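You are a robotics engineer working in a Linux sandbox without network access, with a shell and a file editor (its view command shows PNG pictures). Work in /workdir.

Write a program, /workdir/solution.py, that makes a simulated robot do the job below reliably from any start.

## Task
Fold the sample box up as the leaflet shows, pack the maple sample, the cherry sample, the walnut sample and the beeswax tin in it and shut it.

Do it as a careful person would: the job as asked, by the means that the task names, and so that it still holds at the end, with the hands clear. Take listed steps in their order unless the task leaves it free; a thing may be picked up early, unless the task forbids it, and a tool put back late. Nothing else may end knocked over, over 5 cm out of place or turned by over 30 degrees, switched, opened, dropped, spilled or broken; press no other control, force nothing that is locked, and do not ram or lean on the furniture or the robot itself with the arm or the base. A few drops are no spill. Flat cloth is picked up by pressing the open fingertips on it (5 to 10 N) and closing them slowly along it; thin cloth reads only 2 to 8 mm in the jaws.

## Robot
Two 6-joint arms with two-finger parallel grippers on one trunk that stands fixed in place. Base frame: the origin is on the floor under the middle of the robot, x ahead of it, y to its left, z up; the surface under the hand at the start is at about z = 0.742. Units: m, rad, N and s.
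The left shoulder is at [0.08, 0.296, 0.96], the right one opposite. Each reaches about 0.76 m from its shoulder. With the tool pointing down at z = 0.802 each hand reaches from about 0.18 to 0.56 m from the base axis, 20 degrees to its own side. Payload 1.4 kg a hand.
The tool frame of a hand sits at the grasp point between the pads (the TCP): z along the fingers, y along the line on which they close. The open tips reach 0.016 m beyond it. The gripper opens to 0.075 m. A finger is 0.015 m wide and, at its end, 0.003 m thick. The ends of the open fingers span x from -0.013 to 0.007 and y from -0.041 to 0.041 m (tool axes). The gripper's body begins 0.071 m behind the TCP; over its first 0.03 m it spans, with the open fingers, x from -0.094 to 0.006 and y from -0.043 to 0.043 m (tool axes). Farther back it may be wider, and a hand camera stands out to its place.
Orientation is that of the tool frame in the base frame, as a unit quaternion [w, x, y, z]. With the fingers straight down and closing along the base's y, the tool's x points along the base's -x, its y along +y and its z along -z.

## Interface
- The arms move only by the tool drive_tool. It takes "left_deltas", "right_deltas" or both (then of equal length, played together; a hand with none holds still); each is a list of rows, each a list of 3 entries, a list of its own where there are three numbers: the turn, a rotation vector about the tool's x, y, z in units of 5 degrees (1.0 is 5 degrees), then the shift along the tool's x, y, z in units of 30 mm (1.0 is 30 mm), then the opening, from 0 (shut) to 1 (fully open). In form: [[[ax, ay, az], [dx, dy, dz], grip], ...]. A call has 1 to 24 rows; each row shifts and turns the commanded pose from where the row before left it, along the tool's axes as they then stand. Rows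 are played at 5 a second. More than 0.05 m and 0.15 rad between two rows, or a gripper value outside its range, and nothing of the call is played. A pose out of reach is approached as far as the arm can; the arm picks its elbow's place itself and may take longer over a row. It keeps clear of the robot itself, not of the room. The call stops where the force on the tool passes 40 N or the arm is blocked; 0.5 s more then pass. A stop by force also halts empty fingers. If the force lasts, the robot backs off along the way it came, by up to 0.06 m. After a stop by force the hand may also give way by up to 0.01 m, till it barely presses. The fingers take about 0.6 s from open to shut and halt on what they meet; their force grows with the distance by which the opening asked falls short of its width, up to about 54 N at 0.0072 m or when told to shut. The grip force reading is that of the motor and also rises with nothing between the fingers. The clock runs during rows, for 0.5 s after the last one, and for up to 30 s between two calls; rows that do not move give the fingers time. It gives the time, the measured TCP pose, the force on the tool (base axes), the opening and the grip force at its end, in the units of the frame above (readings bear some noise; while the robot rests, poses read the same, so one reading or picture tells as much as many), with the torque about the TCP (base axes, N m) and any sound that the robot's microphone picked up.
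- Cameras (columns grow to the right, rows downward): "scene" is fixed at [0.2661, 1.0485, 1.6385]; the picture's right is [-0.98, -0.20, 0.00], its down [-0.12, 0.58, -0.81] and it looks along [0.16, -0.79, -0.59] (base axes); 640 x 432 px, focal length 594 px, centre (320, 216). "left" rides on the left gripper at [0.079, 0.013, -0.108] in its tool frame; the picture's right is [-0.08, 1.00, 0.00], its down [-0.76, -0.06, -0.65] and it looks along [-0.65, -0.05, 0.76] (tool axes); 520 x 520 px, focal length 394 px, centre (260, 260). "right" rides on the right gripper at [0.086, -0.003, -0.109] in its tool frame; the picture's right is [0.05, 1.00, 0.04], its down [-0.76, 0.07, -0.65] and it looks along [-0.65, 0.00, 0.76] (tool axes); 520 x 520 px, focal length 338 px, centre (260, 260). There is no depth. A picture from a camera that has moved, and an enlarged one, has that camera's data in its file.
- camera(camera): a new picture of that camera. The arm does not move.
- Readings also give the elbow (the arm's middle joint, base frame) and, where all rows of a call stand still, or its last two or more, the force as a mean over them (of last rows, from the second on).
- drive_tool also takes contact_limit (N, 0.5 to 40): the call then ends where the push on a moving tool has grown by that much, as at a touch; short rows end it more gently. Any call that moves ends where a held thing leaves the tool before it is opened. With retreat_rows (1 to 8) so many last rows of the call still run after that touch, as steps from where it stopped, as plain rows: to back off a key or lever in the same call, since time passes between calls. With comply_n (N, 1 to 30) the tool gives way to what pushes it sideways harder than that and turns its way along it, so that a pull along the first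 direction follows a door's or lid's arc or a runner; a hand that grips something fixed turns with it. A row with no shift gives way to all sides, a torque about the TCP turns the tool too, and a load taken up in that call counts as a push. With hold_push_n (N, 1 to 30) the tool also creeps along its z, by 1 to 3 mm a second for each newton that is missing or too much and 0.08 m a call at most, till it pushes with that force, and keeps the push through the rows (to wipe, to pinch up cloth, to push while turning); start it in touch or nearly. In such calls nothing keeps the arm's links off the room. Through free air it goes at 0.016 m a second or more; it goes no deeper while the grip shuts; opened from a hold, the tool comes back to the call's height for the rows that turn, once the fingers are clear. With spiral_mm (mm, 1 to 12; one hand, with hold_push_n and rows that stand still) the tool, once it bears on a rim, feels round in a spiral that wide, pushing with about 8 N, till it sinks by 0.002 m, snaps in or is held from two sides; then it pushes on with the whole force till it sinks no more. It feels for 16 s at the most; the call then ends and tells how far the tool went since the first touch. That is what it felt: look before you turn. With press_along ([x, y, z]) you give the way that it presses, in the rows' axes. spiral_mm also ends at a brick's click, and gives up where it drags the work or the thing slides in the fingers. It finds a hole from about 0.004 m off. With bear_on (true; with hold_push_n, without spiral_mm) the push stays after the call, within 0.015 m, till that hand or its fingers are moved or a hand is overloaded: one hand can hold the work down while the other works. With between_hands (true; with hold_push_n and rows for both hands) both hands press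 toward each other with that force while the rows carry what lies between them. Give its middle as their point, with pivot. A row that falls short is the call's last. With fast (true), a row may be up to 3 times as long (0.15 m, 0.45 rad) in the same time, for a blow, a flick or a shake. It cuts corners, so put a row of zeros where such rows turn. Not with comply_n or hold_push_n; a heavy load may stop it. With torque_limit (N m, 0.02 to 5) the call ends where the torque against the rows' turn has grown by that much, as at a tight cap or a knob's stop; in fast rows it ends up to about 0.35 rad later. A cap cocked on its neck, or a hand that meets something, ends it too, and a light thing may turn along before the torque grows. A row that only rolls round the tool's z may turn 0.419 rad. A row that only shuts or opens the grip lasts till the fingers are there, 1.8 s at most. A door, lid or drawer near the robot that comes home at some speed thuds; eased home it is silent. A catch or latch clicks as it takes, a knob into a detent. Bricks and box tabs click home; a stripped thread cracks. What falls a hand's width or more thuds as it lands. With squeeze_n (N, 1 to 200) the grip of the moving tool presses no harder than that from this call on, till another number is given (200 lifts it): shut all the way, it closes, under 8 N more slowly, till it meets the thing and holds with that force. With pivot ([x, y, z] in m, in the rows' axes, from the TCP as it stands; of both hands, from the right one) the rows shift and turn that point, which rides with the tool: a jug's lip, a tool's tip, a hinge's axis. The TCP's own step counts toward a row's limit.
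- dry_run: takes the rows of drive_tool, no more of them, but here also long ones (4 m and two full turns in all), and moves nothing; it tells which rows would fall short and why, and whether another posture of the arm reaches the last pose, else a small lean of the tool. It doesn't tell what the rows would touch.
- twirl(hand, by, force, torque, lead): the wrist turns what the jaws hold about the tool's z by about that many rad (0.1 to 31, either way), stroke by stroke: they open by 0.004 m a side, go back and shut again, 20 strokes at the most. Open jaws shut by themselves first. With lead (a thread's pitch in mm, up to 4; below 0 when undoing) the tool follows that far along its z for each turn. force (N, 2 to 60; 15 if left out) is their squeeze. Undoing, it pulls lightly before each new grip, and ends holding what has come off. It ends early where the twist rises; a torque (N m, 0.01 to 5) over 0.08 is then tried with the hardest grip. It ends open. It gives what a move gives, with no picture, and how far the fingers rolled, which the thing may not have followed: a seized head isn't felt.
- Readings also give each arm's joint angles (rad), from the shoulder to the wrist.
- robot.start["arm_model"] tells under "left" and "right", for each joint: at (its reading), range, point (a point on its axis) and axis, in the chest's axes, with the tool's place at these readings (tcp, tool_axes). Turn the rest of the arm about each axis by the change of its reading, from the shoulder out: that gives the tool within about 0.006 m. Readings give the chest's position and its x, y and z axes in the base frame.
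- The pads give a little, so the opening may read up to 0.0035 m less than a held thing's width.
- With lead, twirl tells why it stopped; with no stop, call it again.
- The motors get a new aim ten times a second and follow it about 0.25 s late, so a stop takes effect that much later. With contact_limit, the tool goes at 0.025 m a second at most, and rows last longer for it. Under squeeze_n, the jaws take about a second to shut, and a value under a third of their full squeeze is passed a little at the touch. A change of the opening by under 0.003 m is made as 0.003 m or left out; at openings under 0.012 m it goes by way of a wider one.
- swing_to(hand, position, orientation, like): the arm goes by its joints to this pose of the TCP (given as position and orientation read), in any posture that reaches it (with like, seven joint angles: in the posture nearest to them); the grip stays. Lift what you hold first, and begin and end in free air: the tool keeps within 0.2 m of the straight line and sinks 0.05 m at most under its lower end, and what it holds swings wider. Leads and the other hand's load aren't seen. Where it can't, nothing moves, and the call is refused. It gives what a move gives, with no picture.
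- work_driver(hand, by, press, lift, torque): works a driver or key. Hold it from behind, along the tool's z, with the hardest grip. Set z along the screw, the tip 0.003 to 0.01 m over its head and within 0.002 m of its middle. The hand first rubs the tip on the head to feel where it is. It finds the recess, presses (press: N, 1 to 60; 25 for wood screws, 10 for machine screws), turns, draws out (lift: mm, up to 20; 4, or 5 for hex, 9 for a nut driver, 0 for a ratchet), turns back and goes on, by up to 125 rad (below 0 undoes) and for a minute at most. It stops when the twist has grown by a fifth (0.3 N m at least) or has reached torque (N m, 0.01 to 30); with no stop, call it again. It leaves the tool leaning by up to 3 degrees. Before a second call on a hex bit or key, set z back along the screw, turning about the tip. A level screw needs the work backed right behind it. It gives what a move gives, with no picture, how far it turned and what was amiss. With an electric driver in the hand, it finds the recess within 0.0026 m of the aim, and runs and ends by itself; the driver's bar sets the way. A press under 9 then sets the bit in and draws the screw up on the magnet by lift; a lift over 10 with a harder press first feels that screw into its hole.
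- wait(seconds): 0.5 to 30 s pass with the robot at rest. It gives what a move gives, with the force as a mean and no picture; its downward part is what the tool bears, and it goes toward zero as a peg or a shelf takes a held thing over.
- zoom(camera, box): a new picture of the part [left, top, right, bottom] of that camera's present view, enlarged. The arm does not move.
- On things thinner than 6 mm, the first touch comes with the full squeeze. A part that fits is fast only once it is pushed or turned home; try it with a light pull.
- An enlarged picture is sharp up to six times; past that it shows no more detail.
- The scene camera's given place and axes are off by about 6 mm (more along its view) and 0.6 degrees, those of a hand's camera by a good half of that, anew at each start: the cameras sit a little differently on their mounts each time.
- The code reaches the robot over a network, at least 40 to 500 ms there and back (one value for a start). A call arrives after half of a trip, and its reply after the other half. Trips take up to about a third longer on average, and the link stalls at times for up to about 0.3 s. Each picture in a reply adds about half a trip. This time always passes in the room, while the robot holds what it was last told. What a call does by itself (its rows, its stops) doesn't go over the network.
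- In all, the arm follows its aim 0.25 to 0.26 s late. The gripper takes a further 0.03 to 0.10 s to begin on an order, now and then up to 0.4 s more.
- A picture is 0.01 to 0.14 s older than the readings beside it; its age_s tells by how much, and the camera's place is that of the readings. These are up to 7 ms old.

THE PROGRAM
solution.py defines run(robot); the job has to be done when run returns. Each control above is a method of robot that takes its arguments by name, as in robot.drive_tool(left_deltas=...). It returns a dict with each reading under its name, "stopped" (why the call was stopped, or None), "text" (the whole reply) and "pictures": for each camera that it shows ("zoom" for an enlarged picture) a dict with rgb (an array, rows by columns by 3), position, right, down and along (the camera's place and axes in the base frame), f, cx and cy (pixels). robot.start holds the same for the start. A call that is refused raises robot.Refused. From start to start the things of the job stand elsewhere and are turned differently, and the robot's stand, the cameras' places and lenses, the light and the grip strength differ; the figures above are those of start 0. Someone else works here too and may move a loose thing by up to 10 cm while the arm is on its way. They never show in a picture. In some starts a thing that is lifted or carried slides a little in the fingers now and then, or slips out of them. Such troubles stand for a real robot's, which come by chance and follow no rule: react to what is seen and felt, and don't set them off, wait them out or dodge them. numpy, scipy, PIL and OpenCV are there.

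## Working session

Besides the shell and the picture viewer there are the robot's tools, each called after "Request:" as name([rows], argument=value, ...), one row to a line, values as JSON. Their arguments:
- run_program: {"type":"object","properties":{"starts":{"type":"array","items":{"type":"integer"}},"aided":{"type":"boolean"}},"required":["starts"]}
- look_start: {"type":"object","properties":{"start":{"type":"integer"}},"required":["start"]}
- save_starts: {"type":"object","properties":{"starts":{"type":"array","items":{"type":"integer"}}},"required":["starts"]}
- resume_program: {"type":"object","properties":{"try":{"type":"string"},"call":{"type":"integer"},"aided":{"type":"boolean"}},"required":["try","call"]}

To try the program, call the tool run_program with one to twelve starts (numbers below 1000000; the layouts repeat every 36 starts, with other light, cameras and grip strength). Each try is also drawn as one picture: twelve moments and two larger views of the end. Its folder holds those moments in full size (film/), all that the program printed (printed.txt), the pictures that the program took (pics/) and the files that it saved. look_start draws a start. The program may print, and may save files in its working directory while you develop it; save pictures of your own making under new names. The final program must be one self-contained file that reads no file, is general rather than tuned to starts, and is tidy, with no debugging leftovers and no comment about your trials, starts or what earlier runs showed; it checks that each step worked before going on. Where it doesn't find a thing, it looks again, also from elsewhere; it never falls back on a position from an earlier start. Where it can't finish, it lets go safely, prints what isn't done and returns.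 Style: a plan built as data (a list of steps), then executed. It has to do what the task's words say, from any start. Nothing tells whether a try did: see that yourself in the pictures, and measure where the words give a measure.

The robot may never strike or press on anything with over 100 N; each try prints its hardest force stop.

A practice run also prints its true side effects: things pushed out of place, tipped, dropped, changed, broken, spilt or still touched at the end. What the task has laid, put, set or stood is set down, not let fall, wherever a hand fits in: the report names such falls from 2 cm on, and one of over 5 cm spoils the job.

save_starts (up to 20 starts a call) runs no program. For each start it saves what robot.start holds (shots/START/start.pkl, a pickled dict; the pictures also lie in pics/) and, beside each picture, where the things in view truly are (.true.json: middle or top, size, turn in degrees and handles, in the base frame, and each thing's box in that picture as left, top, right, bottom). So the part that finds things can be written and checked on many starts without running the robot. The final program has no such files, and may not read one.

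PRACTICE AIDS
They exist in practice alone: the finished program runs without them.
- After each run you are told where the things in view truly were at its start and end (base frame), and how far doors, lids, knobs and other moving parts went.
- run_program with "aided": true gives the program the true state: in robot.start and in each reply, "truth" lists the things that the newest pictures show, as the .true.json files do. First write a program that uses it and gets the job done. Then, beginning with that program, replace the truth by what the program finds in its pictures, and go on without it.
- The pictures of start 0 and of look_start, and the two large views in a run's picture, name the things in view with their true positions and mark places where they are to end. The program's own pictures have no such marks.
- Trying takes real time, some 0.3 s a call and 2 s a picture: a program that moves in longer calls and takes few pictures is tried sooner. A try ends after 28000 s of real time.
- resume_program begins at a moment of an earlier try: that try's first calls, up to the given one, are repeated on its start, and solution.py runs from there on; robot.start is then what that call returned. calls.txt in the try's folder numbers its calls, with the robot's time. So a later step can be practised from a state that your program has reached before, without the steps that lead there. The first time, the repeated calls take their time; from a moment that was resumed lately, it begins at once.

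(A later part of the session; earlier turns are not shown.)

```bash
cd /workdir && cat src/rig.py src/space.py
```

```text
# ---------------------------------------------------------------- the robot

class Failure(Exception):
    """A step can't be done."""


class Halt(Failure):
    """The robot has ended a move early."""


def tool_axes(along, x_hint):
    """Orientation with the fingers along a direction and the camera's side toward another."""
    z = unit(along)
    x = unit(np.asarray(x_hint, float) - z * (z @ x_hint))
    return np.column_stack([x, np.cross(z, x), z])


class Goal:
    """A true pose of a tool, with the force that it exerts there at one of its points and the jaws' gap."""

    def __init__(self, place, force=(0, 0, 0), point=(0, 0, 0), opening=None, rows=1):
        self.pose, self.opening, self.rows = place, opening, rows
        self.load = np.concatenate([force, np.cross(place[:3, :3] @ point, force)])


class Rig:
    """Moves the arms to true poses and takes pictures from true places."""

    clicks = 0

    def __init__(self, robot):
        self.robot = robot
        self.reply = robot.start
        self.arms = {hand: Arm(robot.start, hand) for hand in HANDS}
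        self.scene = View(robot.start["pictures"]["scene"], "scene")

    def joints(self, hand):
        """The motor angles, sharpened by the finer reading of the tool's position."""
        q = read_joints(self.reply, hand)
        T, J = self.arms[hand].chain.jacobian(q)
        return q + np.linalg.pinv(J[:3], 0.05) @ (self.reply[hand + "_position"] - T[:3, 3])

    def tool(self, hand):
        arm = self.arms[hand]
        return arm.frames(self.joints(hand), swing=arm.drift[0])[0]

    def aim(self, hand):
        return self.arms[hand].tool(self.arms[hand].aim)

    def gap(self, hand):
        return self.reply[hand + "_finger_gap"]

    def balls(self, hand):
        return arm_balls(self.arms[hand], self.joints(hand), self.gap(hand))

    def push(self, hand, point):
        """The force that a point of the tool exerts, from how far the joints trail their command."""
        arm, q = self.arms[hand], self.joints(hand)
        T, points, axes = arm.chain.frames(q)
        torques = STIFFNESS * (arm.chain.solve(arm.sent, q)[0] - q - arm.drift * DEAD_BAND)
        levers = np.cross(axes, apply(T, point) - points)
        return np.linalg.lstsq(levers / FRICTION[:, None], torques / FRICTION, rcond=None)[0]

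    def cut_short(self, hand):
        """Whether the motors' effort shows that the robot has dropped the command that was sent."""
        arm, q = self.arms[hand], self.joints(hand)
        T, J = arm.chain.jacobian(q)
        if np.linalg.norm(arm.sent[:3, 3] - T[:3, 3]) < (0.012 if arm.load.any() else 0.035):
            return False
        felt = -J.T @ np.concatenate([self.reply[hand + "_force"], self.reply[hand + "_wrist_torque"]])
        missing = STIFFNESS * (arm.chain.solve(arm.sent, q)[0] - q) - felt
        weights = np.linalg.inv(J.T * np.repeat((1.5, 0.05), 3) ** 2 @ J + np.diag(FRICTION ** 2))
        return missing @ weights @ missing > felt @ weights @ felt + 40

    def play(self, paths, **options):
        """Plays lists of (motor angles, load, opening), aiming beyond them by what the joints give under the load."""
        rows = {hand: [] for hand in paths}
        for k in range(max(map(len, paths.values()))):
            ahead, parts = {}, 1
            for hand, path in paths.items():
                arm = self.arms[hand]
                q, arm.load, arm.grip = path[min(k, len(path) - 1)]
                arm.drift, arm.aim = np.clip(arm.drift + (q - arm.aim) / 0.006, -1, 1), q
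                ahead[hand] = arm.chain.forward(q + arm.drift * DEAD_BAND + arm.chain.jacobian(q)[1].T @ arm.load / STIFFNESS)
                shift, angle = np.linalg.norm(difference(arm.sent, ahead[hand]).reshape(2, 3), axis=1)
                parts = max(parts, 1 + int(shift / 0.0499), 1 + int(angle / 0.1499))
            for hand, T in ahead.items():
                arm = self.arms[hand]
                for left in range(parts, 0, -1):
                    step = inverse(arm.sent) @ blend(arm.sent, T, 1 / left)
                    arm.sent = T if left == 1 else arm.sent @ step
                    rows[hand].append(([np.round(rotvec_of(step[:3, :3]) / np.radians(5), 6).tolist(),
                                        np.round(step[:3, 3] / 0.03, 6).tolist(), float(arm.grip)], arm.sent))
        for first in range(0, len(rows[hand]), 24):
            for hand in rows:
                options[hand + "_deltas"], sent = map(list, zip(*rows[hand][first:first + 24]))
                self.arms[hand].sent = sent[-1]
            self.reply = self.robot.drive_tool(**options)
            self.clicks += self.reply["text"].count("click")
            dropped = self.reply["stopped"] or any(map(self.cut_short, HANDS))
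            if dropped or "out of reach" in self.reply["text"]:
                for hand, arm in self.arms.items():
                    if dropped or hand + " hand out of reach" in self.reply["text"]:
                        arm.aim, arm.load = self.joints(hand), np.zeros(6)
                        arm.sent = arm.chain.forward(arm.aim)
                raise Halt("an arm was stopped on its way")

    def move(self, goals, speed=0.15, rest=0, **options):
        """Takes tools along straight lines through lists of goals, in step with each other."""
        goals = {hand: way if isinstance(way, list) else [way] for hand, way in goals.items()}
        paths = {hand: [(self.arms[hand].aim, self.arms[hand].load, self.arms[hand].grip)] for hand in goals}
        now = {hand: self.aim(hand) for hand in goals}
        for k in range(max(map(len, goals.values()))):
            ahead = {hand: way[k] for hand, way in goals.items() if k < len(way) and way[k] is not None}
            count = 1
            for hand, goal in ahead.items():
                step = difference(now[hand], goal.pose)
                count = max(count, goal.rows, int(np.ceil(max(
                    np.linalg.norm(step[:3]) / min(0.04, speed / 5), np.linalg.norm(step[3:]) / min(0.11, speed * 2),
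                    np.linalg.norm(goal.load[:3] - paths[hand][-1][1][:3]) / 3))))
            for hand, path in paths.items():
                q, load, grip = path[-1]
                for share in np.arange(1, count + 1) / count:
                    if hand not in ahead:
                        path.append(path[-1])
                        continue
                    goal = ahead[hand]
                    q, miss = self.arms[hand].solve(blend(now[hand], goal.pose, share), q)
                    if miss > 0.004:
                        raise Failure(f"the {hand} hand can't reach its way")
                    opening = grip if goal.opening is None else grip + (np.clip(goal.opening / 0.075, 0, 1) - grip) * share
                    path.append((q, load + (goal.load - load) * share, opening))
            now.update({hand: goal.pose for hand, goal in ahead.items()})
        self.play({hand: path[1:] + [path[-1]] * rest for hand, path in paths.items()}, **options)

    def swing(self, postures):
        """Takes arms through lists of motor angles."""
        paths = {}
        for hand, stops in postures.items():
            arm, path = self.arms[hand], []
            stops = [arm.aim] + list(stops)
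            fine = [a + (b - a) * share for a, b in zip(stops[:-1], stops[1:])
                    for share in np.linspace(0, 1, 2 + int(np.abs(b - a).max() / 0.012))[1:]]
            T, q, previous = arm.sent, arm.aim, arm.aim
            for ahead in fine:
                step = difference(T, arm.chain.forward(ahead))
                if np.linalg.norm(step[:3]) > 0.046 or np.linalg.norm(step[3:]) > 0.14 or np.abs(ahead - q).max() > 0.17:
                    path.append(previous)
                    T, q = arm.chain.forward(previous), previous
                previous = ahead
            paths[hand] = [(q, np.zeros(6), arm.grip) for q in path + [stops[-1]] * 3]
        self.play(paths)

    def look(self, hand):
        arm = self.arms[hand]
        view = View(self.robot.camera(camera=hand)["pictures"][hand], hand, self.tool(hand) @ arm.camera_on_tool())
        view.joints, view.swing, view.gap = self.joints(hand), arm.drift[0], self.gap(hand)
        view.hidden = hand_outline(view, arm.camera_on_tool(), view.gap)
        view.hide(self.balls(other_hand(hand)))
        return view

    def look_scene(self, points):
        """An enlarged picture of the part of the scene that holds these points."""
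        pixels = self.scene.pixels(points)
        low = np.clip(pixels.min(axis=0) - 8, 0, self.scene.size - 60)
        high = np.clip(pixels.max(axis=0) + 8, low + 60, self.scene.size)
        reply = self.robot.zoom(camera="scene", box=[int(v) for v in (*low, *high)])
        view = View(reply["pictures"]["zoom"], "scene", self.scene.place)
        view.hide(np.vstack([self.balls(hand) for hand in HANDS]))
        return view


FINGER_MARK = vec(0.0048, 0, 0.0165) + 0.003 * vec(-0.84, 0, -0.54)
JOINT_SCATTER = np.radians([0.06, 0.04, 0.04, 0.07, 0.1, 0.12])


class Survey:
    """Sightings of the flat blank and the fingertips, and the arms' and cameras' errors that explain them."""

    def __init__(self, rig, blank):
        self.rig = rig
        self.blanks = [blank]
        self.sightings = []
        self.fingertips = {}
        self.scene_error = np.zeros(6)

    def add(self, view, found):
        seen, covariance = found
        covariance = covariance + np.diag(vec(2, 2, 2, 8, 8, 4) * 1e-4) ** 2
        if view.camera in HANDS:
            _, points, axes = self.rig.arms[view.camera].frames(view.joints)
            R = self.blanks[-1][:3, :3]
            J = np.vstack([(np.cross(axes, self.blanks[-1][:3, 3] - points) @ R).T, (axes @ R).T]) * JOINT_SCATTER
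            covariance = covariance + J @ J.T
        self.sightings.append((view, len(self.blanks) - 1, seen, np.linalg.inv(np.linalg.cholesky(covariance))))

    def misses(self, camera, errors, blanks):
        if camera == "scene":
            out = [errors / vec(0.006, 0.006, 0.012, 0.01, 0.01, 0.01)]
        else:
            arm = self.rig.arms[camera]
            out = [(errors - ERROR_USUAL) / ERROR_SPREAD]
            if camera in self.fingertips:
                view, travel, tips = self.fingertips[camera]
                marks = view.pixels(FINGER_MARK + np.outer([-0.5, 0.5], EY) * travel, arm.camera_on_tool(errors))
                thickness = (tips[3] - tips[2]) / 2
                out.append((marks - [tips[0] + thickness, tips[1] - thickness]).ravel() / 0.4)
        for view, stage, seen, weights in self.sightings:
            if view.camera == camera:
                place = (nudged(view.given, errors) if camera == "scene" else
                         arm.frames(view.joints, errors, view.swing)[0] @ arm.camera_on_tool(errors))
                out.append(weights @ difference(np.eye(4), inverse(blanks[stage]) @ place @ seen))
        return np.concatenate(out)

    def solve(self):
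        """Gauss-Newton over the blank's place and the errors of both arms and the scene camera."""
        def moved(step):
            return [nudged(blank, vec(u, v, step[0], 0, 0, angle))
                    for blank, (u, v, angle) in zip(self.blanks, step[1:ends[0]].reshape(-1, 3))]
        errors = {"scene": self.scene_error, **{hand: arm.errors for hand, arm in self.rig.arms.items()}}
        ends = np.cumsum([1 + 3 * len(self.blanks)] + [len(e) for e in errors.values()])
        for _ in range(3):
            rows, values = [], []
            for (camera, e), first, last in zip(errors.items(), ends, ends[1:]):
                value = self.misses(camera, e, self.blanks)
                J = np.zeros((len(value), ends[-1]))
                J[:, :ends[0]] = np.array([self.misses(camera, e, moved(d)) - value for d in 1e-6 * np.eye(ends[0])]).T
                J[:, first:last] = np.array([self.misses(camera, e + d, self.blanks) - value
                                             for d in 1e-6 * np.eye(len(e))]).T
                trust = (1 + (value / 4) ** 2) ** -0.5
                rows.append(J * 1e6 * trust[:, None])
                values.append(value * trust)
            step = -np.linalg.lstsq(np.vstack(rows), np.concatenate(values), rcond=None)[0]
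            self.blanks = moved(step)
            for e, first, last in zip(errors.values(), ends, ends[1:]):
                e += step[first:last]
            if np.abs(step).max() < 2e-3:
                break
        self.rig.scene.place = nudged(self.rig.scene.given, self.scene_error)


# ---------------------------------------------------------------- free space

def hand_balls(gap, camera):
    """Balls (x, y, z, radius in the tool frame) that cover a hand and its camera."""
    half = gap / 2
    finger = [(-0.001, 0.0015, 0.012, 0.005), (-0.004, 0.002, 0.002, 0.009), (-0.008, 0.004, -0.014, 0.014),
              (-0.019, 0.004, -0.017, 0.012), (-0.008, 0.008, -0.034, 0.015), (-0.034, 0.008, -0.038, 0.016),
              (-0.008, 0.013, -0.062, 0.019), (-0.033, 0.013, -0.060, 0.018), (-0.058, 0.013, -0.063, 0.018),
              (-0.082, 0.013, -0.070, 0.018)]
    balls = [(x, side * (half + y), z, r) for x, y, z, r in finger for side in (1, -1)]
    balls += [(x, y, -0.085, 0.026) for x in (-0.013, -0.044, -0.075) for y in (-0.026, 0.026)]
    balls += [(-0.044, 0, -0.115, 0.036), (-0.044, 0, -0.15, 0.036), (-0.044, 0, -0.185, 0.04), (-0.085, 0, -0.11, 0.02)]
    rod = vec(-0.02, 0, -0.125)
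    balls += [(*(rod + (camera - rod) * share), 0.011) for share in (0.2, 0.4, 0.6, 0.8)]
    return np.array(balls + [(*(camera + vec(0.008, 0, -0.01)), 0.021)])


def arm_balls(arm, q, gap):
    """Balls (base frame) that cover an arm from the shoulder to the fingertips."""
    T, points, axes = arm.frames(q)
    hand = hand_balls(gap, arm.mount[:3, 3])
    hand[:, :3] = apply(T, hand[:, :3])
    forearm = points[2] + rot(-axes[2] * 1.33) @ unit(points[3] - points[2]) * 0.06
    links = [(*(a + (b - a) * share), radius) for a, b, count, radius in
             ((points[1], points[2], 6, 0.046), (forearm, points[3], 7, 0.041), (points[3], points[4], 3, 0.042))
             for share in np.linspace(0, 1, count)]
    return np.vstack([hand, links[1:]])


class Block:
    """An obstacle: a cuboid given by its pose and its extent in that frame."""

    def __init__(self, place, low, high):
        self.into = inverse(place)
        self.middle, self.half = (vec(*high) + low) / 2, (vec(*high) - low) / 2

    def clearance(self, balls):
        beyond = np.abs(apply(self.into, balls[:, :3]) - self.middle) - self.half
        return np.min(np.linalg.norm(np.maximum(beyond, 0), axis=1) + np.minimum(beyond.max(axis=1), 0) - balls[:, 3])


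class Balls:
    """An obstacle made of balls."""

    def __init__(self, balls):
        self.balls = balls

    def clearance(self, balls):
        return np.min(cdist(balls[:, :3], self.balls[:, :3]) - balls[:, 3:] - self.balls[:, 3])


TRUNK = [Block(np.eye(4), (-0.2, -0.42, 0.83), (0.13, 0.42, 0.895)),
         Block(np.eye(4), (-0.12, -0.06, 0.0), (0.03, 0.06, 1.6))]


def find_way(arm, goal, gap, obstacles, wish=0.025):
    """Motor angles to pass through from the arm's aim to a goal, clear of the obstacles; None if there's no way."""
    def room(q):
        balls = arm_balls(arm, q, gap)
        return min(obstacle.clearance(balls) for obstacle in obstacles)

    start = arm.aim
    ends = [(q, min(wish, room(q) - 0.002)) for q in (start, goal)]

    def free(q):
        return room(q) > min([wish] + [least + 0.04 * np.abs(q - end).max() for end, least in ends])

    def straight(a, b):
        shares = np.linspace(0, 1, 2 + int(np.abs(b - a) @ vec(1, 1, 1, 0.6, 0.5, 0.35) / 0.05))[1:]
        return all(free(a + (b - a) * share) for share in random.permutation(shares))

    random = np.random.default_rng(0)
    if straight(start, goal):
        return [goal]
    trees = [[(start, None)], [(goal, None)]]
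    for attempt in range(1500):
        tree, other = trees[attempt % 2], trees[1 - attempt % 2]
        spread = min(1.0, 0.2 + attempt / 150) * vec(0.5, 0.6, 0.6, 0.7, 0.6, 0.7)
        aim = start + (goal - start) * random.uniform() + random.normal(size=6) * spread - vec(0, 0.2, 0, 0, 0, 0)
        near = min(tree, key=lambda node: np.abs(node[0] - aim).sum())
        q = near[0] + (aim - near[0]) * random.choice([0.25, 0.5, 1.0])
        q = np.clip(q, arm.chain.low + SAFE_FROM_LOW, arm.chain.high - SAFE_FROM_HIGH)
        if not straight(near[0], q):
            continue
        tree.append((q, near))
        for link in (other[0], min(other, key=lambda node: np.abs(node[0] - q).sum())):
            if straight(q, link[0]):
                halves = []
                for node in (tree[-1], link)[::1 - 2 * (attempt % 2)]:
                    halves.append([])
                    while node:
                        halves[-1].append(node[0])
                        node = node[1]
                stops, way = halves[0][::-1] + halves[1], []
                while len(stops) > 1:
                    stops = stops[next(k for k in range(len(stops) - 1, 0, -1) if k == 1 or straight(stops[0], stops[k])):]
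                    way.append(stops[0])
                return way
    return None


SAFE_FROM_LOW = vec(0.1, 0.3, 0.35, 0.1, 0.3, 0.05)
SAFE_FROM_HIGH = vec(0.1, 0.1, 0.3, 0.06, 0.3, 0.05)
```

```bash
cd /workdir && cat src/carton.py src/job.py
```

```text
# ---------------------------------------------------------------- the box

def both_halves(*corners):
    return [(-u, v) for u, v in corners[::-1]] + list(corners)


# The blank in mm; u across, v toward the lid. Name: (parent, point on the crease, way out from it, outline).
MIDDLE_PANELS = {
    "base": (None, (0, 0), (0, 1), both_halves((96.5, -81.5), (96.5, 81.5))),
    "front wall": ("base", (0, -81.5), (0, -1), both_halves((98, -132.5), (98, -81.5))),
    "wall top": ("front wall", (0, -132.5), (0, -1), both_halves((93.5, -139.5), (93.5, -132.5))),
    "inner wall": ("wall top", (0, -139.5), (0, -1), both_halves((91, -187.3), (93.5, -139.5))),
    "back wall": ("base", (0, 81.5), (0, 1), both_halves((96.7, 81.5), (96.7, 132.5))),
    "lid": ("back wall", (0, 132.5), (0, 1), both_halves((92, 132.5), (92, 285.5))),
    "flap": ("lid", (0, 285.5), (0, 1), both_halves((87.5, 285.5), (76, 328)))}
PAIRED_PANELS = {
    "side": ("base", (96.5, 0), (1, 0), [(96.5, -78), (147.5, -78), (147.5, 78), (96.5, 78)]),
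    "front ear": ("side", (96.5, -78), (0, -1), [(99.5, -78), (99.5, -137), (135.5, -137), (145.5, -117), (145.5, -78)]),
    "back ear": ("side", (96.5, 78), (0, 1), [(99.5, 78), (99.5, 137), (135.5, 137), (145.5, 117), (145.5, 78)]),
    "wing": ("lid", (92, 209), (1, 0),
             [(92, 138.5), (103, 142), (115, 151.5), (126, 167), (135, 186), (135, 262), (92, 278.7)])}


class Panel:
    """A stiff piece of the blank, in the flat blank's frame."""

    def __init__(self, parent, crease, out, outline, mirror=1):
        self.parent = parent
        self.crease, self.out = vec(mirror * crease[0], crease[1], 0) / 1000, vec(mirror * out[0], out[1], 0)
        self.axis = np.cross(self.out, EZ)
        self.corners = np.array([(mirror * u, v, 0) for u, v in outline]) / 1000
        self.length = np.max((self.corners - self.crease) @ self.out)
        normals, levels, marks, ways = [EZ, -EZ], [CARD / 2] * 2, [], []
        for a, b in zip(self.corners, np.roll(self.corners, -1, axis=0)):
            normal = unit(np.cross(b - a, EZ))
            normals.append(normal * np.sign(normal @ (a - self.corners.mean(axis=0))))
            levels.append(normals[-1] @ a)
            count = int(np.linalg.norm(b - a) / 0.0065)
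            for share in (np.arange(count) + 0.5) / count:
                marks += [a + (b - a) * share + face * CARD / 2 * EZ for face in (1, -1)]
                ways += [unit(b - a)] * 2
        self.normals, self.levels, self.marks, self.ways = map(np.array, (normals, levels, marks, ways))


class Carton:
    """The box: where its base lies and how far each crease is bent, in degrees."""

    def __init__(self, place):
        self.place = place
        self.near = 1 if place[0, 0] < 0 else -1
        self.panels = {name: Panel(*shape) for name, shape in MIDDLE_PANELS.items()}
        for word, mirror in (("near", self.near), ("far", -self.near)):
            for name, (parent, *shape) in PAIRED_PANELS.items():
                self.panels[f"{word} {name}"] = Panel(f"{word} side" if parent == "side" else parent, *shape, mirror)
        self.angles = dict.fromkeys(self.panels, 0.0)

    def way(self, nearer, lidward, up):
        return self.place[:3, :3] @ vec(self.near * nearer, lidward, up)

    def at(self, nearer, lidward, up):
        """A point given in mm from the middle of the base."""
        return self.place[:3, 3] + self.way(nearer, lidward, up) / 1000

    def measure(self, point):
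        """The reverse of at."""
        return apply(inverse(self.place), point) * (1000 * self.near, 1000, 1000)

    def frames(self, changes=None):
        angles, frames = {**self.angles, **(changes or {})}, {None: self.place}
        for name, panel in self.panels.items():
            frames[name] = frames[panel.parent] @ about(panel.crease, turn(panel.axis, angles[name]))
        return frames

    def carried_by(self, name):
        names = [name]
        for other, panel in self.panels.items():
            if panel.parent in names:
                names.append(other)
        return names

    def corners(self):
        frames = self.frames()
        return np.vstack([apply(frames[name], panel.corners) for name, panel in self.panels.items()])

    def blocks(self, changes=None, but=()):
        frames = self.frames(changes)
        return [Block(frames[name], panel.corners.min(axis=0) - CARD / 2 * EZ, panel.corners.max(axis=0) + CARD / 2 * EZ)
                for name, panel in self.panels.items() if name not in but]

    def trace(self, frames, eye, rays):
        """For each ray, the depth at which it meets the card, and what it meets: 2 a face, 1 a cut edge, 0 nothing."""
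        depth, kind = np.full(len(rays), 9.0), np.zeros(len(rays), int)
        for name, panel in self.panels.items():
            slope = rays @ frames[name][:3, :3] @ panel.normals.T + 1e-12
            reach = (panel.levels - panel.normals @ apply(inverse(frames[name]), eye)) / slope
            entries = np.where(slope < 0, reach, -9.0)
            entry = entries.max(axis=1)
            hit = (entry > 0) & (entry < np.where(slope > 0, reach, 9.0).min(axis=1)) & (entry < depth)
            depth[hit], kind[hit] = entry[hit], 1 + (entries[hit].argmax(axis=1) < 2)
        return depth, kind

    def edges(self, view, frames, names):
        """The visible marks on these panels' edges: panel, point, pixel, ways along and across, brighter side."""
        owners = np.concatenate([[name] * len(self.panels[name].marks) for name in names])
        points = np.vstack([apply(frames[name], self.panels[name].marks) for name in names])
        ways = np.vstack([self.panels[name].ways @ frames[name][:3, :3].T for name in names])
        pixels, depth = view.pixels(points), apply(inverse(view.place), points)[:, 2]
        along = view.pixels(points + 0.001 * ways) - pixels
        keep = view.shows(pixels) & (depth > 0.03) & (np.linalg.norm(along, axis=1) * depth > 3e-4 * view.f)
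        owners, points, pixels, depth, along = (part[keep] for part in (owners, points, pixels, depth, along))
        across = along[:, ::-1] * (1, -1) / np.linalg.norm(along, axis=1, keepdims=True)
        (depth_a, kind_a), (depth_b, kind_b) = (
            self.trace(frames, view.place[:3, 3], view.rays(pixels + side * across)) for side in (-0.7, 0.7))
        keep = (np.minimum(depth_a, depth_b) > depth - 0.004) & ((kind_a != kind_b) | (np.abs(depth_a - depth_b) > 0.012))
        return [part[keep] for part in (owners, points, pixels, along, across, np.sign(kind_a - kind_b))]

    def contrast(self, view, edges, offsets):
        """How much each mark looks like its edge at these offsets (pixels) across it."""
        _, _, pixels, along, across, sign = edges
        steps = np.concatenate([offsets - 1, offsets + 1])
        line = pixels[:, None] + across[:, None] * steps[:, None]
        before, after = np.split(sum(sample(view.brown, line + along[:, None] * run) for run in range(-3, 4)) / 7, 2, axis=1)
        change = (before - after) / (before + after + 20)
        return np.where(sign[:, None] == 0, np.abs(change), change * sign[:, None])

    def search(self, views, name, candidates, panels):
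        """Sets a crease to the angle at which the pictures bear out these panels' edges best."""
        scores = -0.002 * np.abs(candidates - self.angles[name])
        for k, angle in enumerate(candidates):
            for view in views:
                edges = self.edges(view, self.frames({name: angle}), panels)
                if len(edges[0]):
                    contrast = self.contrast(view, edges, np.arange(-2.0, 2.1)).max(axis=1)
                    scores[k] += np.sum(np.clip(contrast, 0, 0.11) - 0.065)
        self.angles[name] = float(candidates[np.argmax(np.convolve(np.pad(scores, 1, "edge"), [0.5, 1, 0.5], "valid"))])

    def shift(self, views, names, reach):
        """Moves the model over the table to where the pictures' card-coloured parts are."""
        frames, middle = self.frames(), self.at(0, 40, 0)
        steps, angles = np.arange(-reach, reach + 1e-6, 0.003), np.arange(-round(330 * reach), round(330 * reach) + 1)
        moves = np.array([(x, y, 0) for x in steps for y in steps])
        scores = -0.1 * np.abs(angles)[:, None] - 40 * np.linalg.norm(moves, axis=1)
        for view in views:
            _, points, pixels, _, across, _ = self.edges(view, frames, names)
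            inward = across * 0.006 * view.f / apply(inverse(view.place), points)[:, 2:]
            ahead, behind = (self.trace(frames, view.place[:3, 3], view.rays(pixels + k * inward))[1] > 0 for k in (1, -1))
            inward, points = (inward * np.where(ahead, 1, -1)[:, None])[ahead != behind], points[ahead != behind]
            card = np.clip(view.warmth, -0.04, 0.14)
            for k, angle in enumerate(angles if len(points) else ()):
                pixels = view.pixels(apply(about(middle, turn(EZ, angle)), points) + moves[:, None])
                fit = sum(sample(card, pixels + run * inward) - sample(card, pixels - run * inward) for run in (0.4, 1))
                scores[k] += np.sum(np.where(view.shows(pixels), fit, 0.2), axis=1)
        k, move = np.unravel_index(scores.argmax(), scores.shape)
        self.place = pose(None, moves[move]) @ about(middle, turn(EZ, angles[k])) @ self.place

    def track(self, views, unsure, reach):
        """Finds the box again; unsure gives the span of angles in which to look for the creases that were worked."""
        sure = [name for name in self.panels if not any(name in self.carried_by(other) for other in unsure)]
        self.shift(views, sure, reach)
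        self.refine(views, sure, (), (0.008, 0.005, 0.003, 0.002))
        for k, (name, (low, high)) in enumerate(unsure.items()):
            later = [moved for other in list(unsure)[k + 1:] for moved in self.carried_by(other)]
            self.search(views, name, np.arange(low, high + 1, 1.5), [moved for moved in self.carried_by(name) if moved not in later])
        return self.refine(views, list(self.panels), unsure, (0.004, 0.003, 0.002, 0.0015))

    def refine(self, views, names, unsure, searches):
        """Fits place and angles to the edges. Tells for each panel how many marks fit and how many were looked for."""
        creases = list(self.panels)[1:]
        loose = [4 if name in unsure else 0.3 if max(abs(self.angles[name]), self.angles[self.panels[name].parent]) < 1 else 0.8
                 for name in creases]
        spread = np.concatenate([[0.01, 0.01, 0.05], np.radians(loose)] + [
            np.repeat((0.004, 0.003) if view.camera == "scene" else (0.001, 0.005), 3) for view in views])
        total = np.zeros(len(spread))
        for search in searches:
            frames, rows, gaps, tally = self.frames(), [np.diag(1 / spread)], [-total / spread], {}
            for k, view in enumerate(views):
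                edges = owners, points, pixels, _, across, _ = self.edges(view, frames, names)
                if not len(owners):
                    continue
                scale = view.f / apply(inverse(view.place), points)[:, 2]
                window = np.maximum(search * scale, 2.0)
                offsets = np.arange(-np.ceil(window.max()), np.ceil(window.max()) + 0.1, 0.25)
                contrast = self.contrast(view, edges, offsets) * np.maximum(1 - 0.5 * (offsets / window[:, None]) ** 4, 0)
                gap, noise = offsets[contrast.argmax(axis=1)], np.maximum(0.0006 * scale, 0.7)
                weight = np.clip(contrast.max(axis=1) / 0.06 - 0.5, 0, 1) / (1 + (2 * gap / window) ** 2) / noise
                motions = [EX + 0 * points, EY + 0 * points, np.cross(EZ, points - self.place[:3, 3])]
                for name in creases:
                    panel, T = self.panels[name], frames[name]
                    motions.append(np.cross(T[:3, :3] @ panel.axis, points - apply(T, panel.crease))
                                   * np.isin(owners, self.carried_by(name))[:, None])
                for other in range(len(views)):
                    motions += [-(other == k) * (axis + 0 * points) for axis in np.eye(3)]
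                    motions += [-(other == k) * np.cross(axis, points - view.place[:3, 3]) for axis in np.eye(3)]
                slopes = np.sum((view.pixels(points + 1e-5 * np.array(motions)) - pixels) * across, axis=2).T * 1e5
                rows.append(slopes * weight[:, None])
                gaps.append(gap * weight)
                fits = (contrast.max(axis=1) > 0.05) & (np.abs(gap) < 1.7 * noise)
                for name in self.panels:
                    tally[name] = tally.get(name, 0) + vec(fits[owners == name].sum(), np.sum(owners == name))
            step = np.linalg.lstsq(np.vstack(rows), np.concatenate(gaps), rcond=None)[0]
            total += step
            self.place = pose(rot(EZ * step[2]) @ self.place[:3, :3], self.place[:3, 3] + (*step[:2], 0))
            for name, change in zip(creases, step[3:]):
                self.angles[name] += np.degrees(change)
            for view, change in zip(views, step[3 + len(creases):].reshape(-1, 6)):
                view.place = pose(rot(change[3:]) @ view.place[:3, :3], view.place[:3, 3] + change[:3])
        return {name: tally.get(name, vec(0, 0)) for name in self.panels}


# ---------------------------------------------------------------- moving and looking

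TIP = vec(-0.001, 0, 0.0165)
USUAL_POSTURE = vec(0.5, 0.5, 1.4, 1, 1.57, 0)
PARKED = vec(-0.3, -0.7, 2.2, 1.2, 1.57, 0)


def tip_at(R, point, tip=TIP):
    return pose(R, point - R @ tip)


def raised(T, height):
    return pose(None, height * EZ) @ T


class Bench:
    """What is known of the workplace, and how the arms get about in it."""

    def __init__(self, robot):
        self.rig = Rig(robot)
        self.table = 0.742
        self.leaflet = [Block(np.eye(4), (0.68, -0.4, 0), (1, 0.2, 1.05))]
        self.carton = None
        self.items = {}

    def low_things(self, but=()):
        """The table and what lies on it, but for some panels or items."""
        return ([Block(np.eye(4), (0.1, -2, 0), (2, 2, self.table))] + (self.carton.blocks(but=but) if self.carton else [])
                + [item.block() for name, item in self.items.items() if name not in but])

    def travel(self, hand, q, extra=()):
        arm = self.rig.arms[hand]
        obstacles = TRUNK + self.leaflet + self.low_things() + [Balls(self.rig.balls(other_hand(hand)))] + list(extra)
        way = find_way(arm, q, self.rig.gap(hand), obstacles)
        if way is None:
            raise Failure(f"the {hand} arm finds no free way")
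        self.rig.swing({hand: way})

    def park(self, hand):
        self.travel(hand, PARKED)

    def postures(self, hand, poses):
        """Motor angles for a series of poses; None if one is out of reach."""
        arm, found = self.rig.arms[hand], [USUAL_POSTURE]
        for T in poses:
            if np.linalg.norm(apply(T, (-0.044, 0, -0.166)) - arm.chain.points[0] - 0.04 * EZ) > 0.62:
                return None
            q, miss = arm.solve(T, found[-1])
            if miss > 5e-4:
                return None
            found.append(q)
        return found[1:]

    def choose(self, hand, options, gap=0.0, but=(), avoid=(), fingers=6):
        """Of options (cost, poses, anything), the cheapest that leaves room: (motor angles, poses, anything)."""
        arm, best = self.rig.arms[hand], (np.inf, None)
        high, low = TRUNK + self.leaflet, self.low_things(but)
        for cost, poses, payload in sorted(options, key=lambda option: option[0]):
            if cost >= best[0]:
                break
            postures, room = self.postures(hand, poses), 1.0
            for q in postures or ():
                balls = arm_balls(arm, q, gap)
                room = min(room, np.min((q - arm.chain.low) / SAFE_FROM_LOW), np.min((arm.chain.high - q) / SAFE_FROM_HIGH),
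                           *((thing.clearance(balls) - 0.008) / 0.025 for thing in high),
                           *((thing.clearance(balls) - 0.012) / 0.04 for thing in avoid),
                           *(thing.clearance(balls[fingers:]) / 0.012 for thing in low))
            if postures and room > 0:
                cost += 40 * (1 - room) + 70 * max(0, 1.1 - min(q[2] for q in postures))
                best = min(best, (cost, (postures, poses, payload)), key=lambda option: option[0])
        if best[1] is None:
            raise Failure(f"the {hand} hand has no room")
        print('   choose', hand, 'cost %.0f' % best[0], 'z', self.carton.place[:3,:3].T@best[1][1][0][:3,2]*100, 'q', np.degrees(best[1][0][0]).round(), 'min q3 %.0f' % np.degrees(min(q[2] for q in best[1][0]))) #D
        return best[1]

    def leanings(self, hand, point):
        """(Cost, orientation) of a hand that points down at a place."""
        home = unit((self.rig.arms[hand].chain.points[0] - point) * (1, 1, 0))
        for lean in range(0, 51, 10):
            for aside in (0, -30, 30, -60, 60, -90, 90) if lean else (0,):
                tilt = turn(np.cross(EZ, turn(EZ, aside) @ home), lean)
                for roll in (0, -45, 45, -90, 90):
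                    yield lean / 2 + abs(aside) / 30 + abs(roll) / 30, tilt @ tool_axes(-EZ, turn(EZ, roll) @ home)

    def swept(self, hand, postures, gap):
        return Balls(np.vstack([arm_balls(self.rig.arms[hand], q, gap) for q in postures]))

    def hold(self, hand, spots, avoid, force=25):
        """Presses the box to the table with the shut fingers at one of the spots, clear of what is to be avoided."""
        self.let_go(hand)
        options = [(cost + 2 * k, [raised(tip_at(R, spot), height) for height in (0.03, 0, 0.07)], None)
                   for k, spot in enumerate(spots) for cost, R in self.leanings(hand, spot)]
        postures, (above, T, _), _ = self.choose(hand, options, avoid=avoid)
        self.set_gap(hand, 0)
        if self.swept(hand, postures, 0).clearance(self.rig.balls(other_hand(hand))) < 0.03:
            self.park(other_hand(hand))
        self.travel(hand, postures[0])
        self.rig.move({hand: [Goal(raised(T, -0.001)), Goal(T, -force * EZ, TIP)]}, speed=0.06)

    def let_go(self, hand, height=0.06):
        """Lifts a hand that presses on something."""
        if self.rig.arms[hand].load.any():
            T = self.rig.aim(hand)
            self.rig.move({hand: [Goal(T), Goal(raised(T, 0.01), rows=2), Goal(raised(T, height))]})

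    def settle(self, hand, goal, within=0.0012):
        """Brings a hand that has come to rest near a goal closer to it."""
        for _ in range(3):
            lag = goal.pose[:3, 3] - self.rig.tool(hand)[:3, 3]
            if np.linalg.norm(lag) < within:
                break
            further = copy.copy(goal)
            further.pose = pose(None, np.clip(0.8 * lag, -0.006, 0.006)) @ self.rig.aim(hand)
            self.rig.move({hand: further})

    def set_gap(self, hand, gap):
        if abs(self.rig.arms[hand].grip * 0.075 - gap) > 1e-4:
            self.rig.move({hand: Goal(self.rig.aim(hand), opening=gap)}, rest=1, squeeze_n=200)

    def viewpoint(self, hand, point, toward):
        """Takes a hand to where its camera looks down on a point, from about the given side."""
        arm, options = self.rig.arms[hand], []
        sight = arm.mount[:3, :3] @ unit((0, -0.17, 1))
        for aside in range(-150, 181, 30):
            for lean in (-20, 0, 20):
                for sideways in (0, -20, 20):
                    R = tool_axes(-EZ, turn(EZ, aside) @ toward) @ turn(EY, -lean) @ turn(EX, sideways)
                    for distance in (0.33, 0.39):
                        T = tip_at(R, point, arm.mount[:3, 3] + distance * sight)
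                        options.append((abs(aside) / 4 + (lean + 20) / 5 + abs(sideways) / 10 + 30 * distance, [T], None))
        margin = Block(np.eye(4), (0.1, -2, 0), (2, 2, self.table + 0.02))
        postures, _, _ = self.choose(hand, options, self.rig.gap(hand), fingers=0,
                                     avoid=[Balls(self.rig.balls(other_hand(hand))), margin])
        self.travel(hand, postures[0])

    def watch(self, hand, unsure=None, reach=0.015):
        """Finds the box and its creases anew, with one hand's camera and the scene camera."""
        corners = self.carton.corners()
        views = [self.rig.look(hand), self.rig.look_scene(np.vstack([corners, corners + 0.05 * EZ]))]
        before = copy.deepcopy(self.carton), [v.place.copy() for v in views] #D
        tally = self.carton.track(views, unsure or {}, reach)
        report(self, views, before, unsure, reach, tally) #D
        fitting, sought = sum(tally.values())
        if fitting < max(40, 0.6 * sought):
            raise Failure("the box isn't seen where it should be")
        return tally
```

```bash
cd /workdir && cat src/fold.py
```

```text
# ---------------------------------------------------------------- folding

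ROLLED = ("front wall", "wall top", "inner wall")


def springback(angle):
    """By how many degrees a crease opens again after it was bent that far."""
    return min(angle, 0.42 * angle + 6)


class Crease:
    """The crease of a panel that starts flat on the table, at the place where it is worked."""

    DEPTH = 0.014

    def __init__(self, carton, name, spot):
        panel, T = carton.panels[name], carton.place
        self.name, self.width = name, np.ptp(panel.corners @ panel.axis)
        self.length = max(np.max((carton.panels[other].corners - panel.crease) @ panel.out) for other in carton.carried_by(name))
        self.out, self.axis = T[:3, :3] @ panel.out, T[:3, :3] @ panel.axis
        self.origin = apply(T, panel.crease)
        self.origin += self.axis * (self.axis @ (carton.at(*spot, 0) - self.origin))

    def radial(self, angle):
        return cosd(angle) * self.out + sind(angle) * EZ

    def normal(self, angle):
        return self.radial(angle + 90)

    def finger(self, R, gap):
        """The tip of the outer finger's pad in the tool frame; of the inner one for a negative gap."""
        return TIP + np.sign(R[:, 1] @ self.out) * gap / 2 * EY

    def pinched(self, R, roll, gap):
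        """The pose with the inner fingertip on the card just behind the crease."""
        point = self.origin - 0.010 * self.out + (CARD / 2 + 0.005 * abs(R[2, 0])) * EZ
        return tip_at(turn(self.axis, roll) @ R, point, self.finger(R, -gap))

    def pushed(self, angle, moment):
        """Where an upright finger's tip is that holds the panel at an angle, and the force that it needs."""
        corner = self.origin + self.length * self.radial(angle) - CARD / 2 * self.normal(angle)
        if angle > 90:
            return corner - self.DEPTH * self.radial(angle), moment / (self.length - self.DEPTH) * self.normal(angle)
        way = self.normal(max(angle, 80))
        return corner - min(self.DEPTH, self.length * sind(angle)) * EZ, moment / self.length * way / (way @ self.normal(angle))

    def angle_at(self, point):
        """The angle at which the panel is held by an upright finger with its tip at this point."""
        run, rise = (point - self.origin) @ self.out, (point - self.origin)[2]
        if run > CARD / 2:
            return np.degrees(np.arccos(min(1, (run - CARD / 2) / self.length)))
        return np.degrees(np.arctan2(-run, rise) + np.arcsin(CARD / 2 / max(np.hypot(run, rise), CARD))) + 90


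class Job(Bench):
    stiffness = 0.026

    def hand(self, role):
        """The hand at the box's "front" or the one at its "lid"."""
        return HANDS[(role == "lid") == (self.carton.near > 0)]

    def slide_blank(self, target):
        """Drags the flat blank to a place with the fingertips of both hands."""
        carton, rig = self.carton, self.rig
        for _ in range(4):
            middle = pose(None, (0, 0.07, 0))
            miss = difference(carton.place @ middle, target @ middle)
            print('slide miss', miss[:2]*1000, np.degrees(miss[5:])) #D
            if np.linalg.norm(miss[:2]) < 0.015 and abs(miss[5]) < 0.06:
                return
            motions = [blend(carton.place @ middle, target @ middle, share) @ inverse(carton.place @ middle)
                       for share in np.linspace(0, 1.08, 7)]
            ways, avoid = {}, []
            for role, lidward in (("front", -50), ("lid", 210)):
                hand, spot = self.hand(role), carton.at(0, lidward, 1.5)
                track = [apply(motion, spot) for motion in motions]
                options = [(cost, [tip_at(R, p) for p in (spot + 0.03 * EZ, spot, track[3], track[-1], track[-1] + 0.06 * EZ)], R)
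                           for cost, R in self.leanings(hand, spot)]
                postures, poses, R = self.choose(hand, options, avoid=avoid)
                avoid = [self.swept(hand, postures, 0)]
                self.travel(hand, postures[0])
                pull = 6.5 * (track[-1] - spot) / max(0.008, np.linalg.norm(track[-1] - spot))
                ways[hand] = [Goal(poses[1], -15 * EZ, TIP)] + [Goal(tip_at(R, p), pull - 15 * EZ, TIP) for p in track[1:]]
            rig.move({hand: [Goal(way[0].pose)] + way for hand, way in ways.items()}, speed=0.03)
            for _ in range(3):
                lags = {hand: (apply(way[-1].pose, TIP) - apply(rig.tool(hand), TIP)) * (1, 1, 0) for hand, way in ways.items()}
                print('    lags', [l*1000 for l in lags.values()]) #D
                if np.abs(list(lags.values())).max() < 0.005:
                    break
                rig.move({hand: Goal(pose(None, np.clip(lag, -0.02, 0.02)) @ rig.aim(hand), rig.arms[hand].load[:3], TIP)
                          for hand, lag in lags.items()}, speed=0.03)
            stand = {hand: rig.tool(hand) for hand in HANDS}
            rig.move({hand: [Goal(T, -10 * EZ, TIP), Goal(T), Goal(raised(T, 0.05), rows=3)] for hand, T in stand.items()})
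            self.park(self.hand("lid"))
            self.viewpoint(self.hand("front"), apply(target, (0, 0.04, 0)), carton.way(1, -1, 0))
            carton.place = target.copy()
            self.watch(self.hand("front"), reach=0.045)
        raise Failure("the blank doesn't slide to its place")

    def straddles(self, crease):
        """(Cost, orientation) of a hand whose jaws close across a crease."""
        for side in (1, -1):
            for lean in range(-40, 41, 10):
                yield abs(lean) / 2, turn(crease.out, lean) @ tool_axes(-EZ, side * crease.axis)

    def pry(self, hand, R, crease):
        """Starts a flat panel upward: pinches it between its edge and a fingertip behind the crease, and rolls the hand."""
        rig, wide = self.rig, crease.length + 0.019

        def goal(roll, gap, force=None, **more):
            force = force or np.interp(roll, (15, 35), (24, 16))
            return Goal(crease.pinched(R, roll, gap), -force * EZ - max(0, roll) / 10 * crease.out, crease.finger(R, -gap), **more)

        rig.move({hand: [Goal(raised(goal(-3, wide).pose, height)) for height in (0.02, -0.003)] + [goal(-3, wide, 12)]}, speed=0.05)
        s1(self, hand, crease.finger(R, -wide), 'down') #D
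        try:
            rig.move({hand: [goal(-3, wide, 12, opening=0), goal(-3, wide - 0.008, 12, rows=8)]}, squeeze_n=7.9)
            gap = min(rig.gap(hand), crease.length + 0.012)
            if gap > crease.length - 0.002:
                way = [goal(-3, gap, 12, opening=gap - 0.003), goal(-3, gap - 0.002)]
                way += [goal(roll, gap - 0.003, rows=3) for roll in (3, 8, 13, 18)] + [goal(20, gap - 0.005, opening=gap - 0.0062)]
                rig.move({hand: way + [goal(roll, gap - 0.006, rows=2) for roll in (25, 30, 35)]}, squeeze_n=200)
                print('     pry', gap, mm(self, apply(rig.tool(hand), crease.finger(R, -rig.gap(hand)))), rig.gap(hand), rig.reply[hand+'_gripper_force'], [true_angle(self, n) for n in self.carton.carried_by(crease.name)]) #D
            rig.move({hand: Goal(rig.aim(hand), -5 * EZ, crease.finger(R, -wide), opening=wide)}, squeeze_n=200)
        except Halt:
            print('     pry slipped') #D
            self.set_gap(hand, wide)
        rig.move({hand: [Goal(raised(rig.aim(hand), 0.003)), Goal(raised(crease.pinched(R, 0, wide), 0.065), rows=3)]}, rest=1)

    def sweep(self, hand, R, crease, peak):
        """Pushes a raised panel over to an angle with the pad of one finger, and eases it back."""
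        rig, start = self.rig, self.carton.angles[crease.name]
        wide, lift = max(0.035, crease.length * cosd(start) + 0.019), 0.005 * abs(R[2, 0]) * EZ

        def goal(angle, share=1.0, extra=0.0):
            gap = np.interp(angle, (start, max(80, start + 1)), (wide, 0.035))
            point, force = crease.pushed(angle, self.stiffness * crease.width * springback(max(angle, 90)))
            tip = crease.finger(R, gap)
            return Goal(tip_at(R, point + lift, tip), share * force + extra * unit(force), tip, gap)

        first = goal(start, 0)
        beside = pose(None, 0.007 * crease.out) @ first.pose
        rig.move({hand: [Goal(raised(beside, 0.03), opening=first.opening), Goal(beside), first]}, speed=0.06)
        angle, extra = start, 0.0
        if start < 60:
            rig.move({hand: [goal(angle) for angle in np.linspace(start, 60, 7)]}, speed=0.02)
            angle = 60
            s1(self, hand, crease.finger(R, rig.gap(hand)), '60') #D
        for _ in range(14):
            aim = min(angle + 10, peak)
            rig.move({hand: goal(aim, min(1, (aim - start) / springback(aim)), extra)}, speed=0.02)
            tip = apply(rig.tool(hand), crease.finger(R, rig.gap(hand))) - lift
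            angle = crease.angle_at(tip)
            if 0: print('     %.0f is %.0f r %.0f' % (aim, angle, 1000 * np.linalg.norm(np.cross(tip - crease.origin, crease.axis))), 'ff', dirn(self, rig.arms[hand].load[:3]), 'push', dirn(self, rig.push(hand, crease.finger(R, 0.035))), true_angle(self, crease.name)) #D
            if angle > min(peak - 1.5, aim + 18, 165):
                break
            extra = np.clip(extra + np.interp(angle, (100, 140), (0.1, 0.3)) * (aim - angle), -2, 12)
        if peak > 165:
            angle = peak
            rig.move({hand: goal(peak, 1, 12)}, speed=0.02, rest=3); s1(self, hand, crease.finger(R, 0.035))
        peek(self, hand, 'peak') #D
        rest = angle - springback(angle)
        back = [goal(step, max(0, 0.7 * (step - rest) / (angle - rest))) for step in np.linspace(angle, rest - 12, 8)]
        rig.move({hand: back + [Goal(raised(back[-1].pose, 0.045))]}, speed=0.05)
        self.carton.angles[crease.name] = rest

    def fold(self, role, name, spot, holds, peak, least):
        hand, crease = self.hand(role), Crease(self.carton, name, spot)
        wide = crease.length + 0.019
        options = [(cost, [raised(crease.pinched(R, 0, wide), 0.065), crease.pinched(R, -3, wide), crease.pinched(R, 35, wide)]
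                    + [tip_at(R, crease.pushed(angle, 0)[0], crease.finger(R, 0.035)) for angle in (80, peak)], R)
                   for cost, R in self.straddles(crease)]
        self.let_go(hand)
        postures, _, R = self.choose(hand, options, wide, but=self.carton.carried_by(name))
        self.hold(other_hand(hand), [self.carton.at(*spot, 1.5) for spot in holds], [self.swept(hand, postures, wide)])
        self.travel(hand, postures[0])
        self.watch(hand, reach=0.006)
        for _ in range(6):
            crease = Crease(self.carton, name, spot)
            if self.carton.angles[name] < 8:
                self.set_gap(hand, wide)
                self.pry(hand, R, crease)
                self.watch(hand, {name: (0, 40)}, reach=0.006)
            else:
                self.sweep(hand, R, crease, peak)
                self.rig.move({hand: Goal(raised(crease.pinched(R, 0, wide), 0.085))}, rest=1)
                self.watch(hand, {name: (10, 120), **{ear: (-55, 5) for ear in self.carton.carried_by(name)[1:]}})
            if self.carton.angles[name] >= least:
                return

    def on_ear(self, name, angle, facing, lean):
        """The pose of a hand that has an ear between its jaws."""
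        ear = self.carton.panels[name]
        up = self.carton.panels[ear.parent].out
        R = turn(ear.axis, max(0, -angle)) @ tool_axes(-up, facing * ear.out) @ turn(EY, lean)
        return (self.carton.frames({name: angle, ear.parent: 92})[name]
                @ tip_at(R, ear.crease + (0.041 + 0.003 * facing) * ear.out + 0.045 * up, vec(-0.007, 0, -0.002)))

    def tuck(self, role, name, holds, peak=160, least=75):
        """Twists an ear inward between the jaws, so far that it stays at about a right angle."""
        hand, rig, carton = self.hand(role), self.rig, self.carton
        side, start, options = carton.panels[name].parent, carton.angles[name], []
        for facing, first, last in itertools.product((1, -1), range(-30, 31, 15), range(-30, 31, 15)):
            def grasp(angle, facing=facing, leans=(first, last)):
                return self.on_ear(name, angle, facing, np.interp(angle, (0, 150), leans))
            poses = [raised(grasp(start), 0.05)] + [grasp(angle) for angle in np.linspace(start, peak + 3, 5)] + [raised(grasp(85), 0.05)]
            options.append(((abs(first) + abs(last) + abs(first - last)) / 6, poses, grasp))
        self.let_go(hand)
        postures, _, grasp = self.choose(hand, options, 0.026, but=[name, side])
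        self.hold(other_hand(hand), [carton.at(*spot, 1.5) for spot in holds], [self.swept(hand, postures, 0.026)])
        self.set_gap(hand, 0.04)
        self.travel(hand, postures[0])
        self.watch(hand, reach=0.006)
        for _ in range(3):
            first, start, rest = grasp(carton.angles[name]), max(carton.angles[name], 0), peak - 4 - springback(peak)
            rig.move({hand: [Goal(raised(first, 0.04)), Goal(first), Goal(grasp(start), opening=0.02), Goal(grasp(start), opening=0.005, rows=3)]}, speed=0.06)
            rig.move({hand: [Goal(grasp(angle)) for angle in np.linspace(start, peak, 12)]}, speed=0.04, rest=1)
            s1(self, hand); print('      ', np.degrees(difference(rig.aim(hand), rig.tool(hand))[3:]), angles(rig.robot)) #D
            rig.move({hand: [Goal(grasp(angle), opening=gap) for angle, gap in np.linspace((peak - 5, 0.013), (rest, 0.03), 6)]
                      + [Goal(raised(grasp(rest), 0.05))]}, speed=0.06, rest=1)
            carton.angles[name] = rest
            self.watch(hand, {side: (55, 100), name: (0, 130)})
            if carton.angles[name] >= least:
                return
            peak = min(peak + least + 8 - carton.angles[name], 170)

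    def rolling(self, R, angles, gap):
        """The goal for the leading finger that holds the front wall, its top and the inner wall at these angles."""
        carton, depth, total = self.carton, 0.019, sum(angles)
        frames, inward = carton.frames(dict(zip(ROLLED, angles))), carton.way(0, 1, 0)
        T = frames["inner wall"]
        contact = apply(T, (0, -0.1873 + depth * np.interp(total, (100, 120), (0, 1)), -CARD / 2))
        tip = contact - np.interp(total, (100, 120), (1, 0)) * (min(depth, contact[2] - self.table) * EZ + 0.27 * depth * inward) - 0.003 * inward
        force = np.interp(angles[0], (15, 60), (3.8, 2.6)) * inward + np.interp(angles[0], (0, 30, 85), (1, 0, -1.5)) * EZ
        point = TIP + np.sign(R[:, 1] @ inward) * gap / 2 * EY
        return Goal(tip_at(R, tip + 0.005 * abs(R[2, 0]) * EZ, point), force, point, gap)

    def roll_front(self):
        hand, rig, carton = self.hand("front"), self.rig, self.carton
        crease = Crease(carton, "wall top", (0, 0))
        wide = crease.length + 0.019
        options = [(cost, [raised(crease.pinched(R, 0, wide), 0.065), crease.pinched(R, -3, wide), crease.pinched(R, 35, wide)]
                    + [self.rolling(R, angles, 0.045).pose for angles in ((45, 40, 5), (90, 60, 10), (90, 90, 80))], R)
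                   for cost, R in self.straddles(crease)]
        self.let_go(hand)
        postures, _, R = self.choose(hand, options, wide, but=ROLLED)
        self.hold(other_hand(hand), [carton.at(0, v, 1.5) for v in (40, 55)], [self.swept(hand, postures, 0.045)])
        self.travel(hand, postures[0])
        self.watch(hand, reach=0.006)
        for _ in range(4):
            self.set_gap(hand, wide)
            self.pry(hand, R, Crease(carton, "wall top", (0, 0)))
            carton.angles["wall top"] = 10
            self.watch(hand, {"inner wall": (-10, 30)}, reach=0.006)
            if carton.angles["inner wall"] > 4:
                break
        self.R = R; checkpoint(self, 'pried') #D
        self.roll(hand, R)

    def roll(self, hand, R):
        """Pushes the front wall up by the inner wall's edge, and goes on over the ears and down."""
        rig, carton, inward = self.rig, self.carton, self.carton.way(0, 1, 0)

        def finger(gap):
            return TIP + np.sign(R[:, 1] @ inward) * gap / 2 * EY

        def reached():
            return carton.measure(apply(rig.tool(hand), finger(rig.gap(hand))) - 0.005 * abs(R[2, 0]) * EZ)[1:]

        def goal(lidward, up, push, press, gap=0.066):
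            point = carton.at(0, lidward, up) + 0.005 * abs(R[2, 0]) * EZ
            return Goal(tip_at(R, point, finger(gap)), push * inward - press * EZ, finger(gap), gap)

        def tell(tag): print('    ', tag, reached(), 'g%.1f' % (rig.gap(hand) * 1000), dirn(self, rig.push(hand, finger(rig.gap(hand)))), angles(rig.robot)) #D
        start = vec(*(carton.angles[name] for name in ROLLED))
        first = pose(None, carton.way(0, -0.007, 0)) @ self.rolling(R, start, 0.012).pose
        rig.move({hand: [Goal(raised(first, 0.03), opening=0.012), Goal(first)]}, speed=0.06)
        top, inner = max(40, start[1] + 12), start[2] + 11
        stages = [(*start, 0.012), (start[0] + 6, start[1] + 12, inner - 5, 0.012), (max(35, start[0] + 10), top, inner, 0.03), (85, top + 10, inner, 0.06)]
        rig.move({hand: [self.rolling(R, values[:3], values[3]) for a, b in zip(stages, stages[1:]) for values in np.linspace(a, b, 5)[1:]]}, speed=0.025)
        tell('up') #D
        for press in (8, 8, 12, 15):
            for g in (goal(-51, 64, 1.5, 3.5), goal(-48, 54, 1.5, 5), goal(-48, 42, 1.5, press)):
                rig.move({hand: g}, speed=0.025)
                tell('') #D
            if reached()[1] < 46:
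                break
            rig.move({hand: goal(-54, 72, 2, 2)}, speed=0.025)
            tell('ease') #D
        rig.move({hand: [goal(-50, 38, 0, 6, 0.04), goal(-57, 30, 0, 5, 0.027), goal(-57, 10, 0, 4, 0.027)]}, speed=0.025)
        tell('down') #D
        rig.clicks = 0
        shut = goal(-73, 14, 2, 0, 0.01)
        shut.opening = 0
        rig.move({hand: shut}, speed=0.025, rest=5, squeeze_n=40)
        rig.move({hand: shut}, rest=3, squeeze_n=200)
        tell('shut') #D
        T = rig.tool(hand)
        tilted = about(apply(T, TIP), turn(np.cross(EZ, inward), 9)) @ T
        rig.move({hand: [Goal(T, -18 * EZ), Goal(tilted, -18 * EZ, rows=5), Goal(T, rows=5), Goal(T, opening=0.035, rows=3),
                         Goal(raised(T, 0.055))]}, speed=0.06)
        self.set_gap(hand, 0)
        top = tip_at(R, carton.at(0, -75, 54))
        rig.move({hand: [Goal(top), Goal(top, -27 * EZ, TIP), Goal(top, -27 * EZ, TIP, rows=2), Goal(top), Goal(raised(top, 0.05))]}, speed=0.06)
        tell('locked %d' % rig.clicks) #D
```

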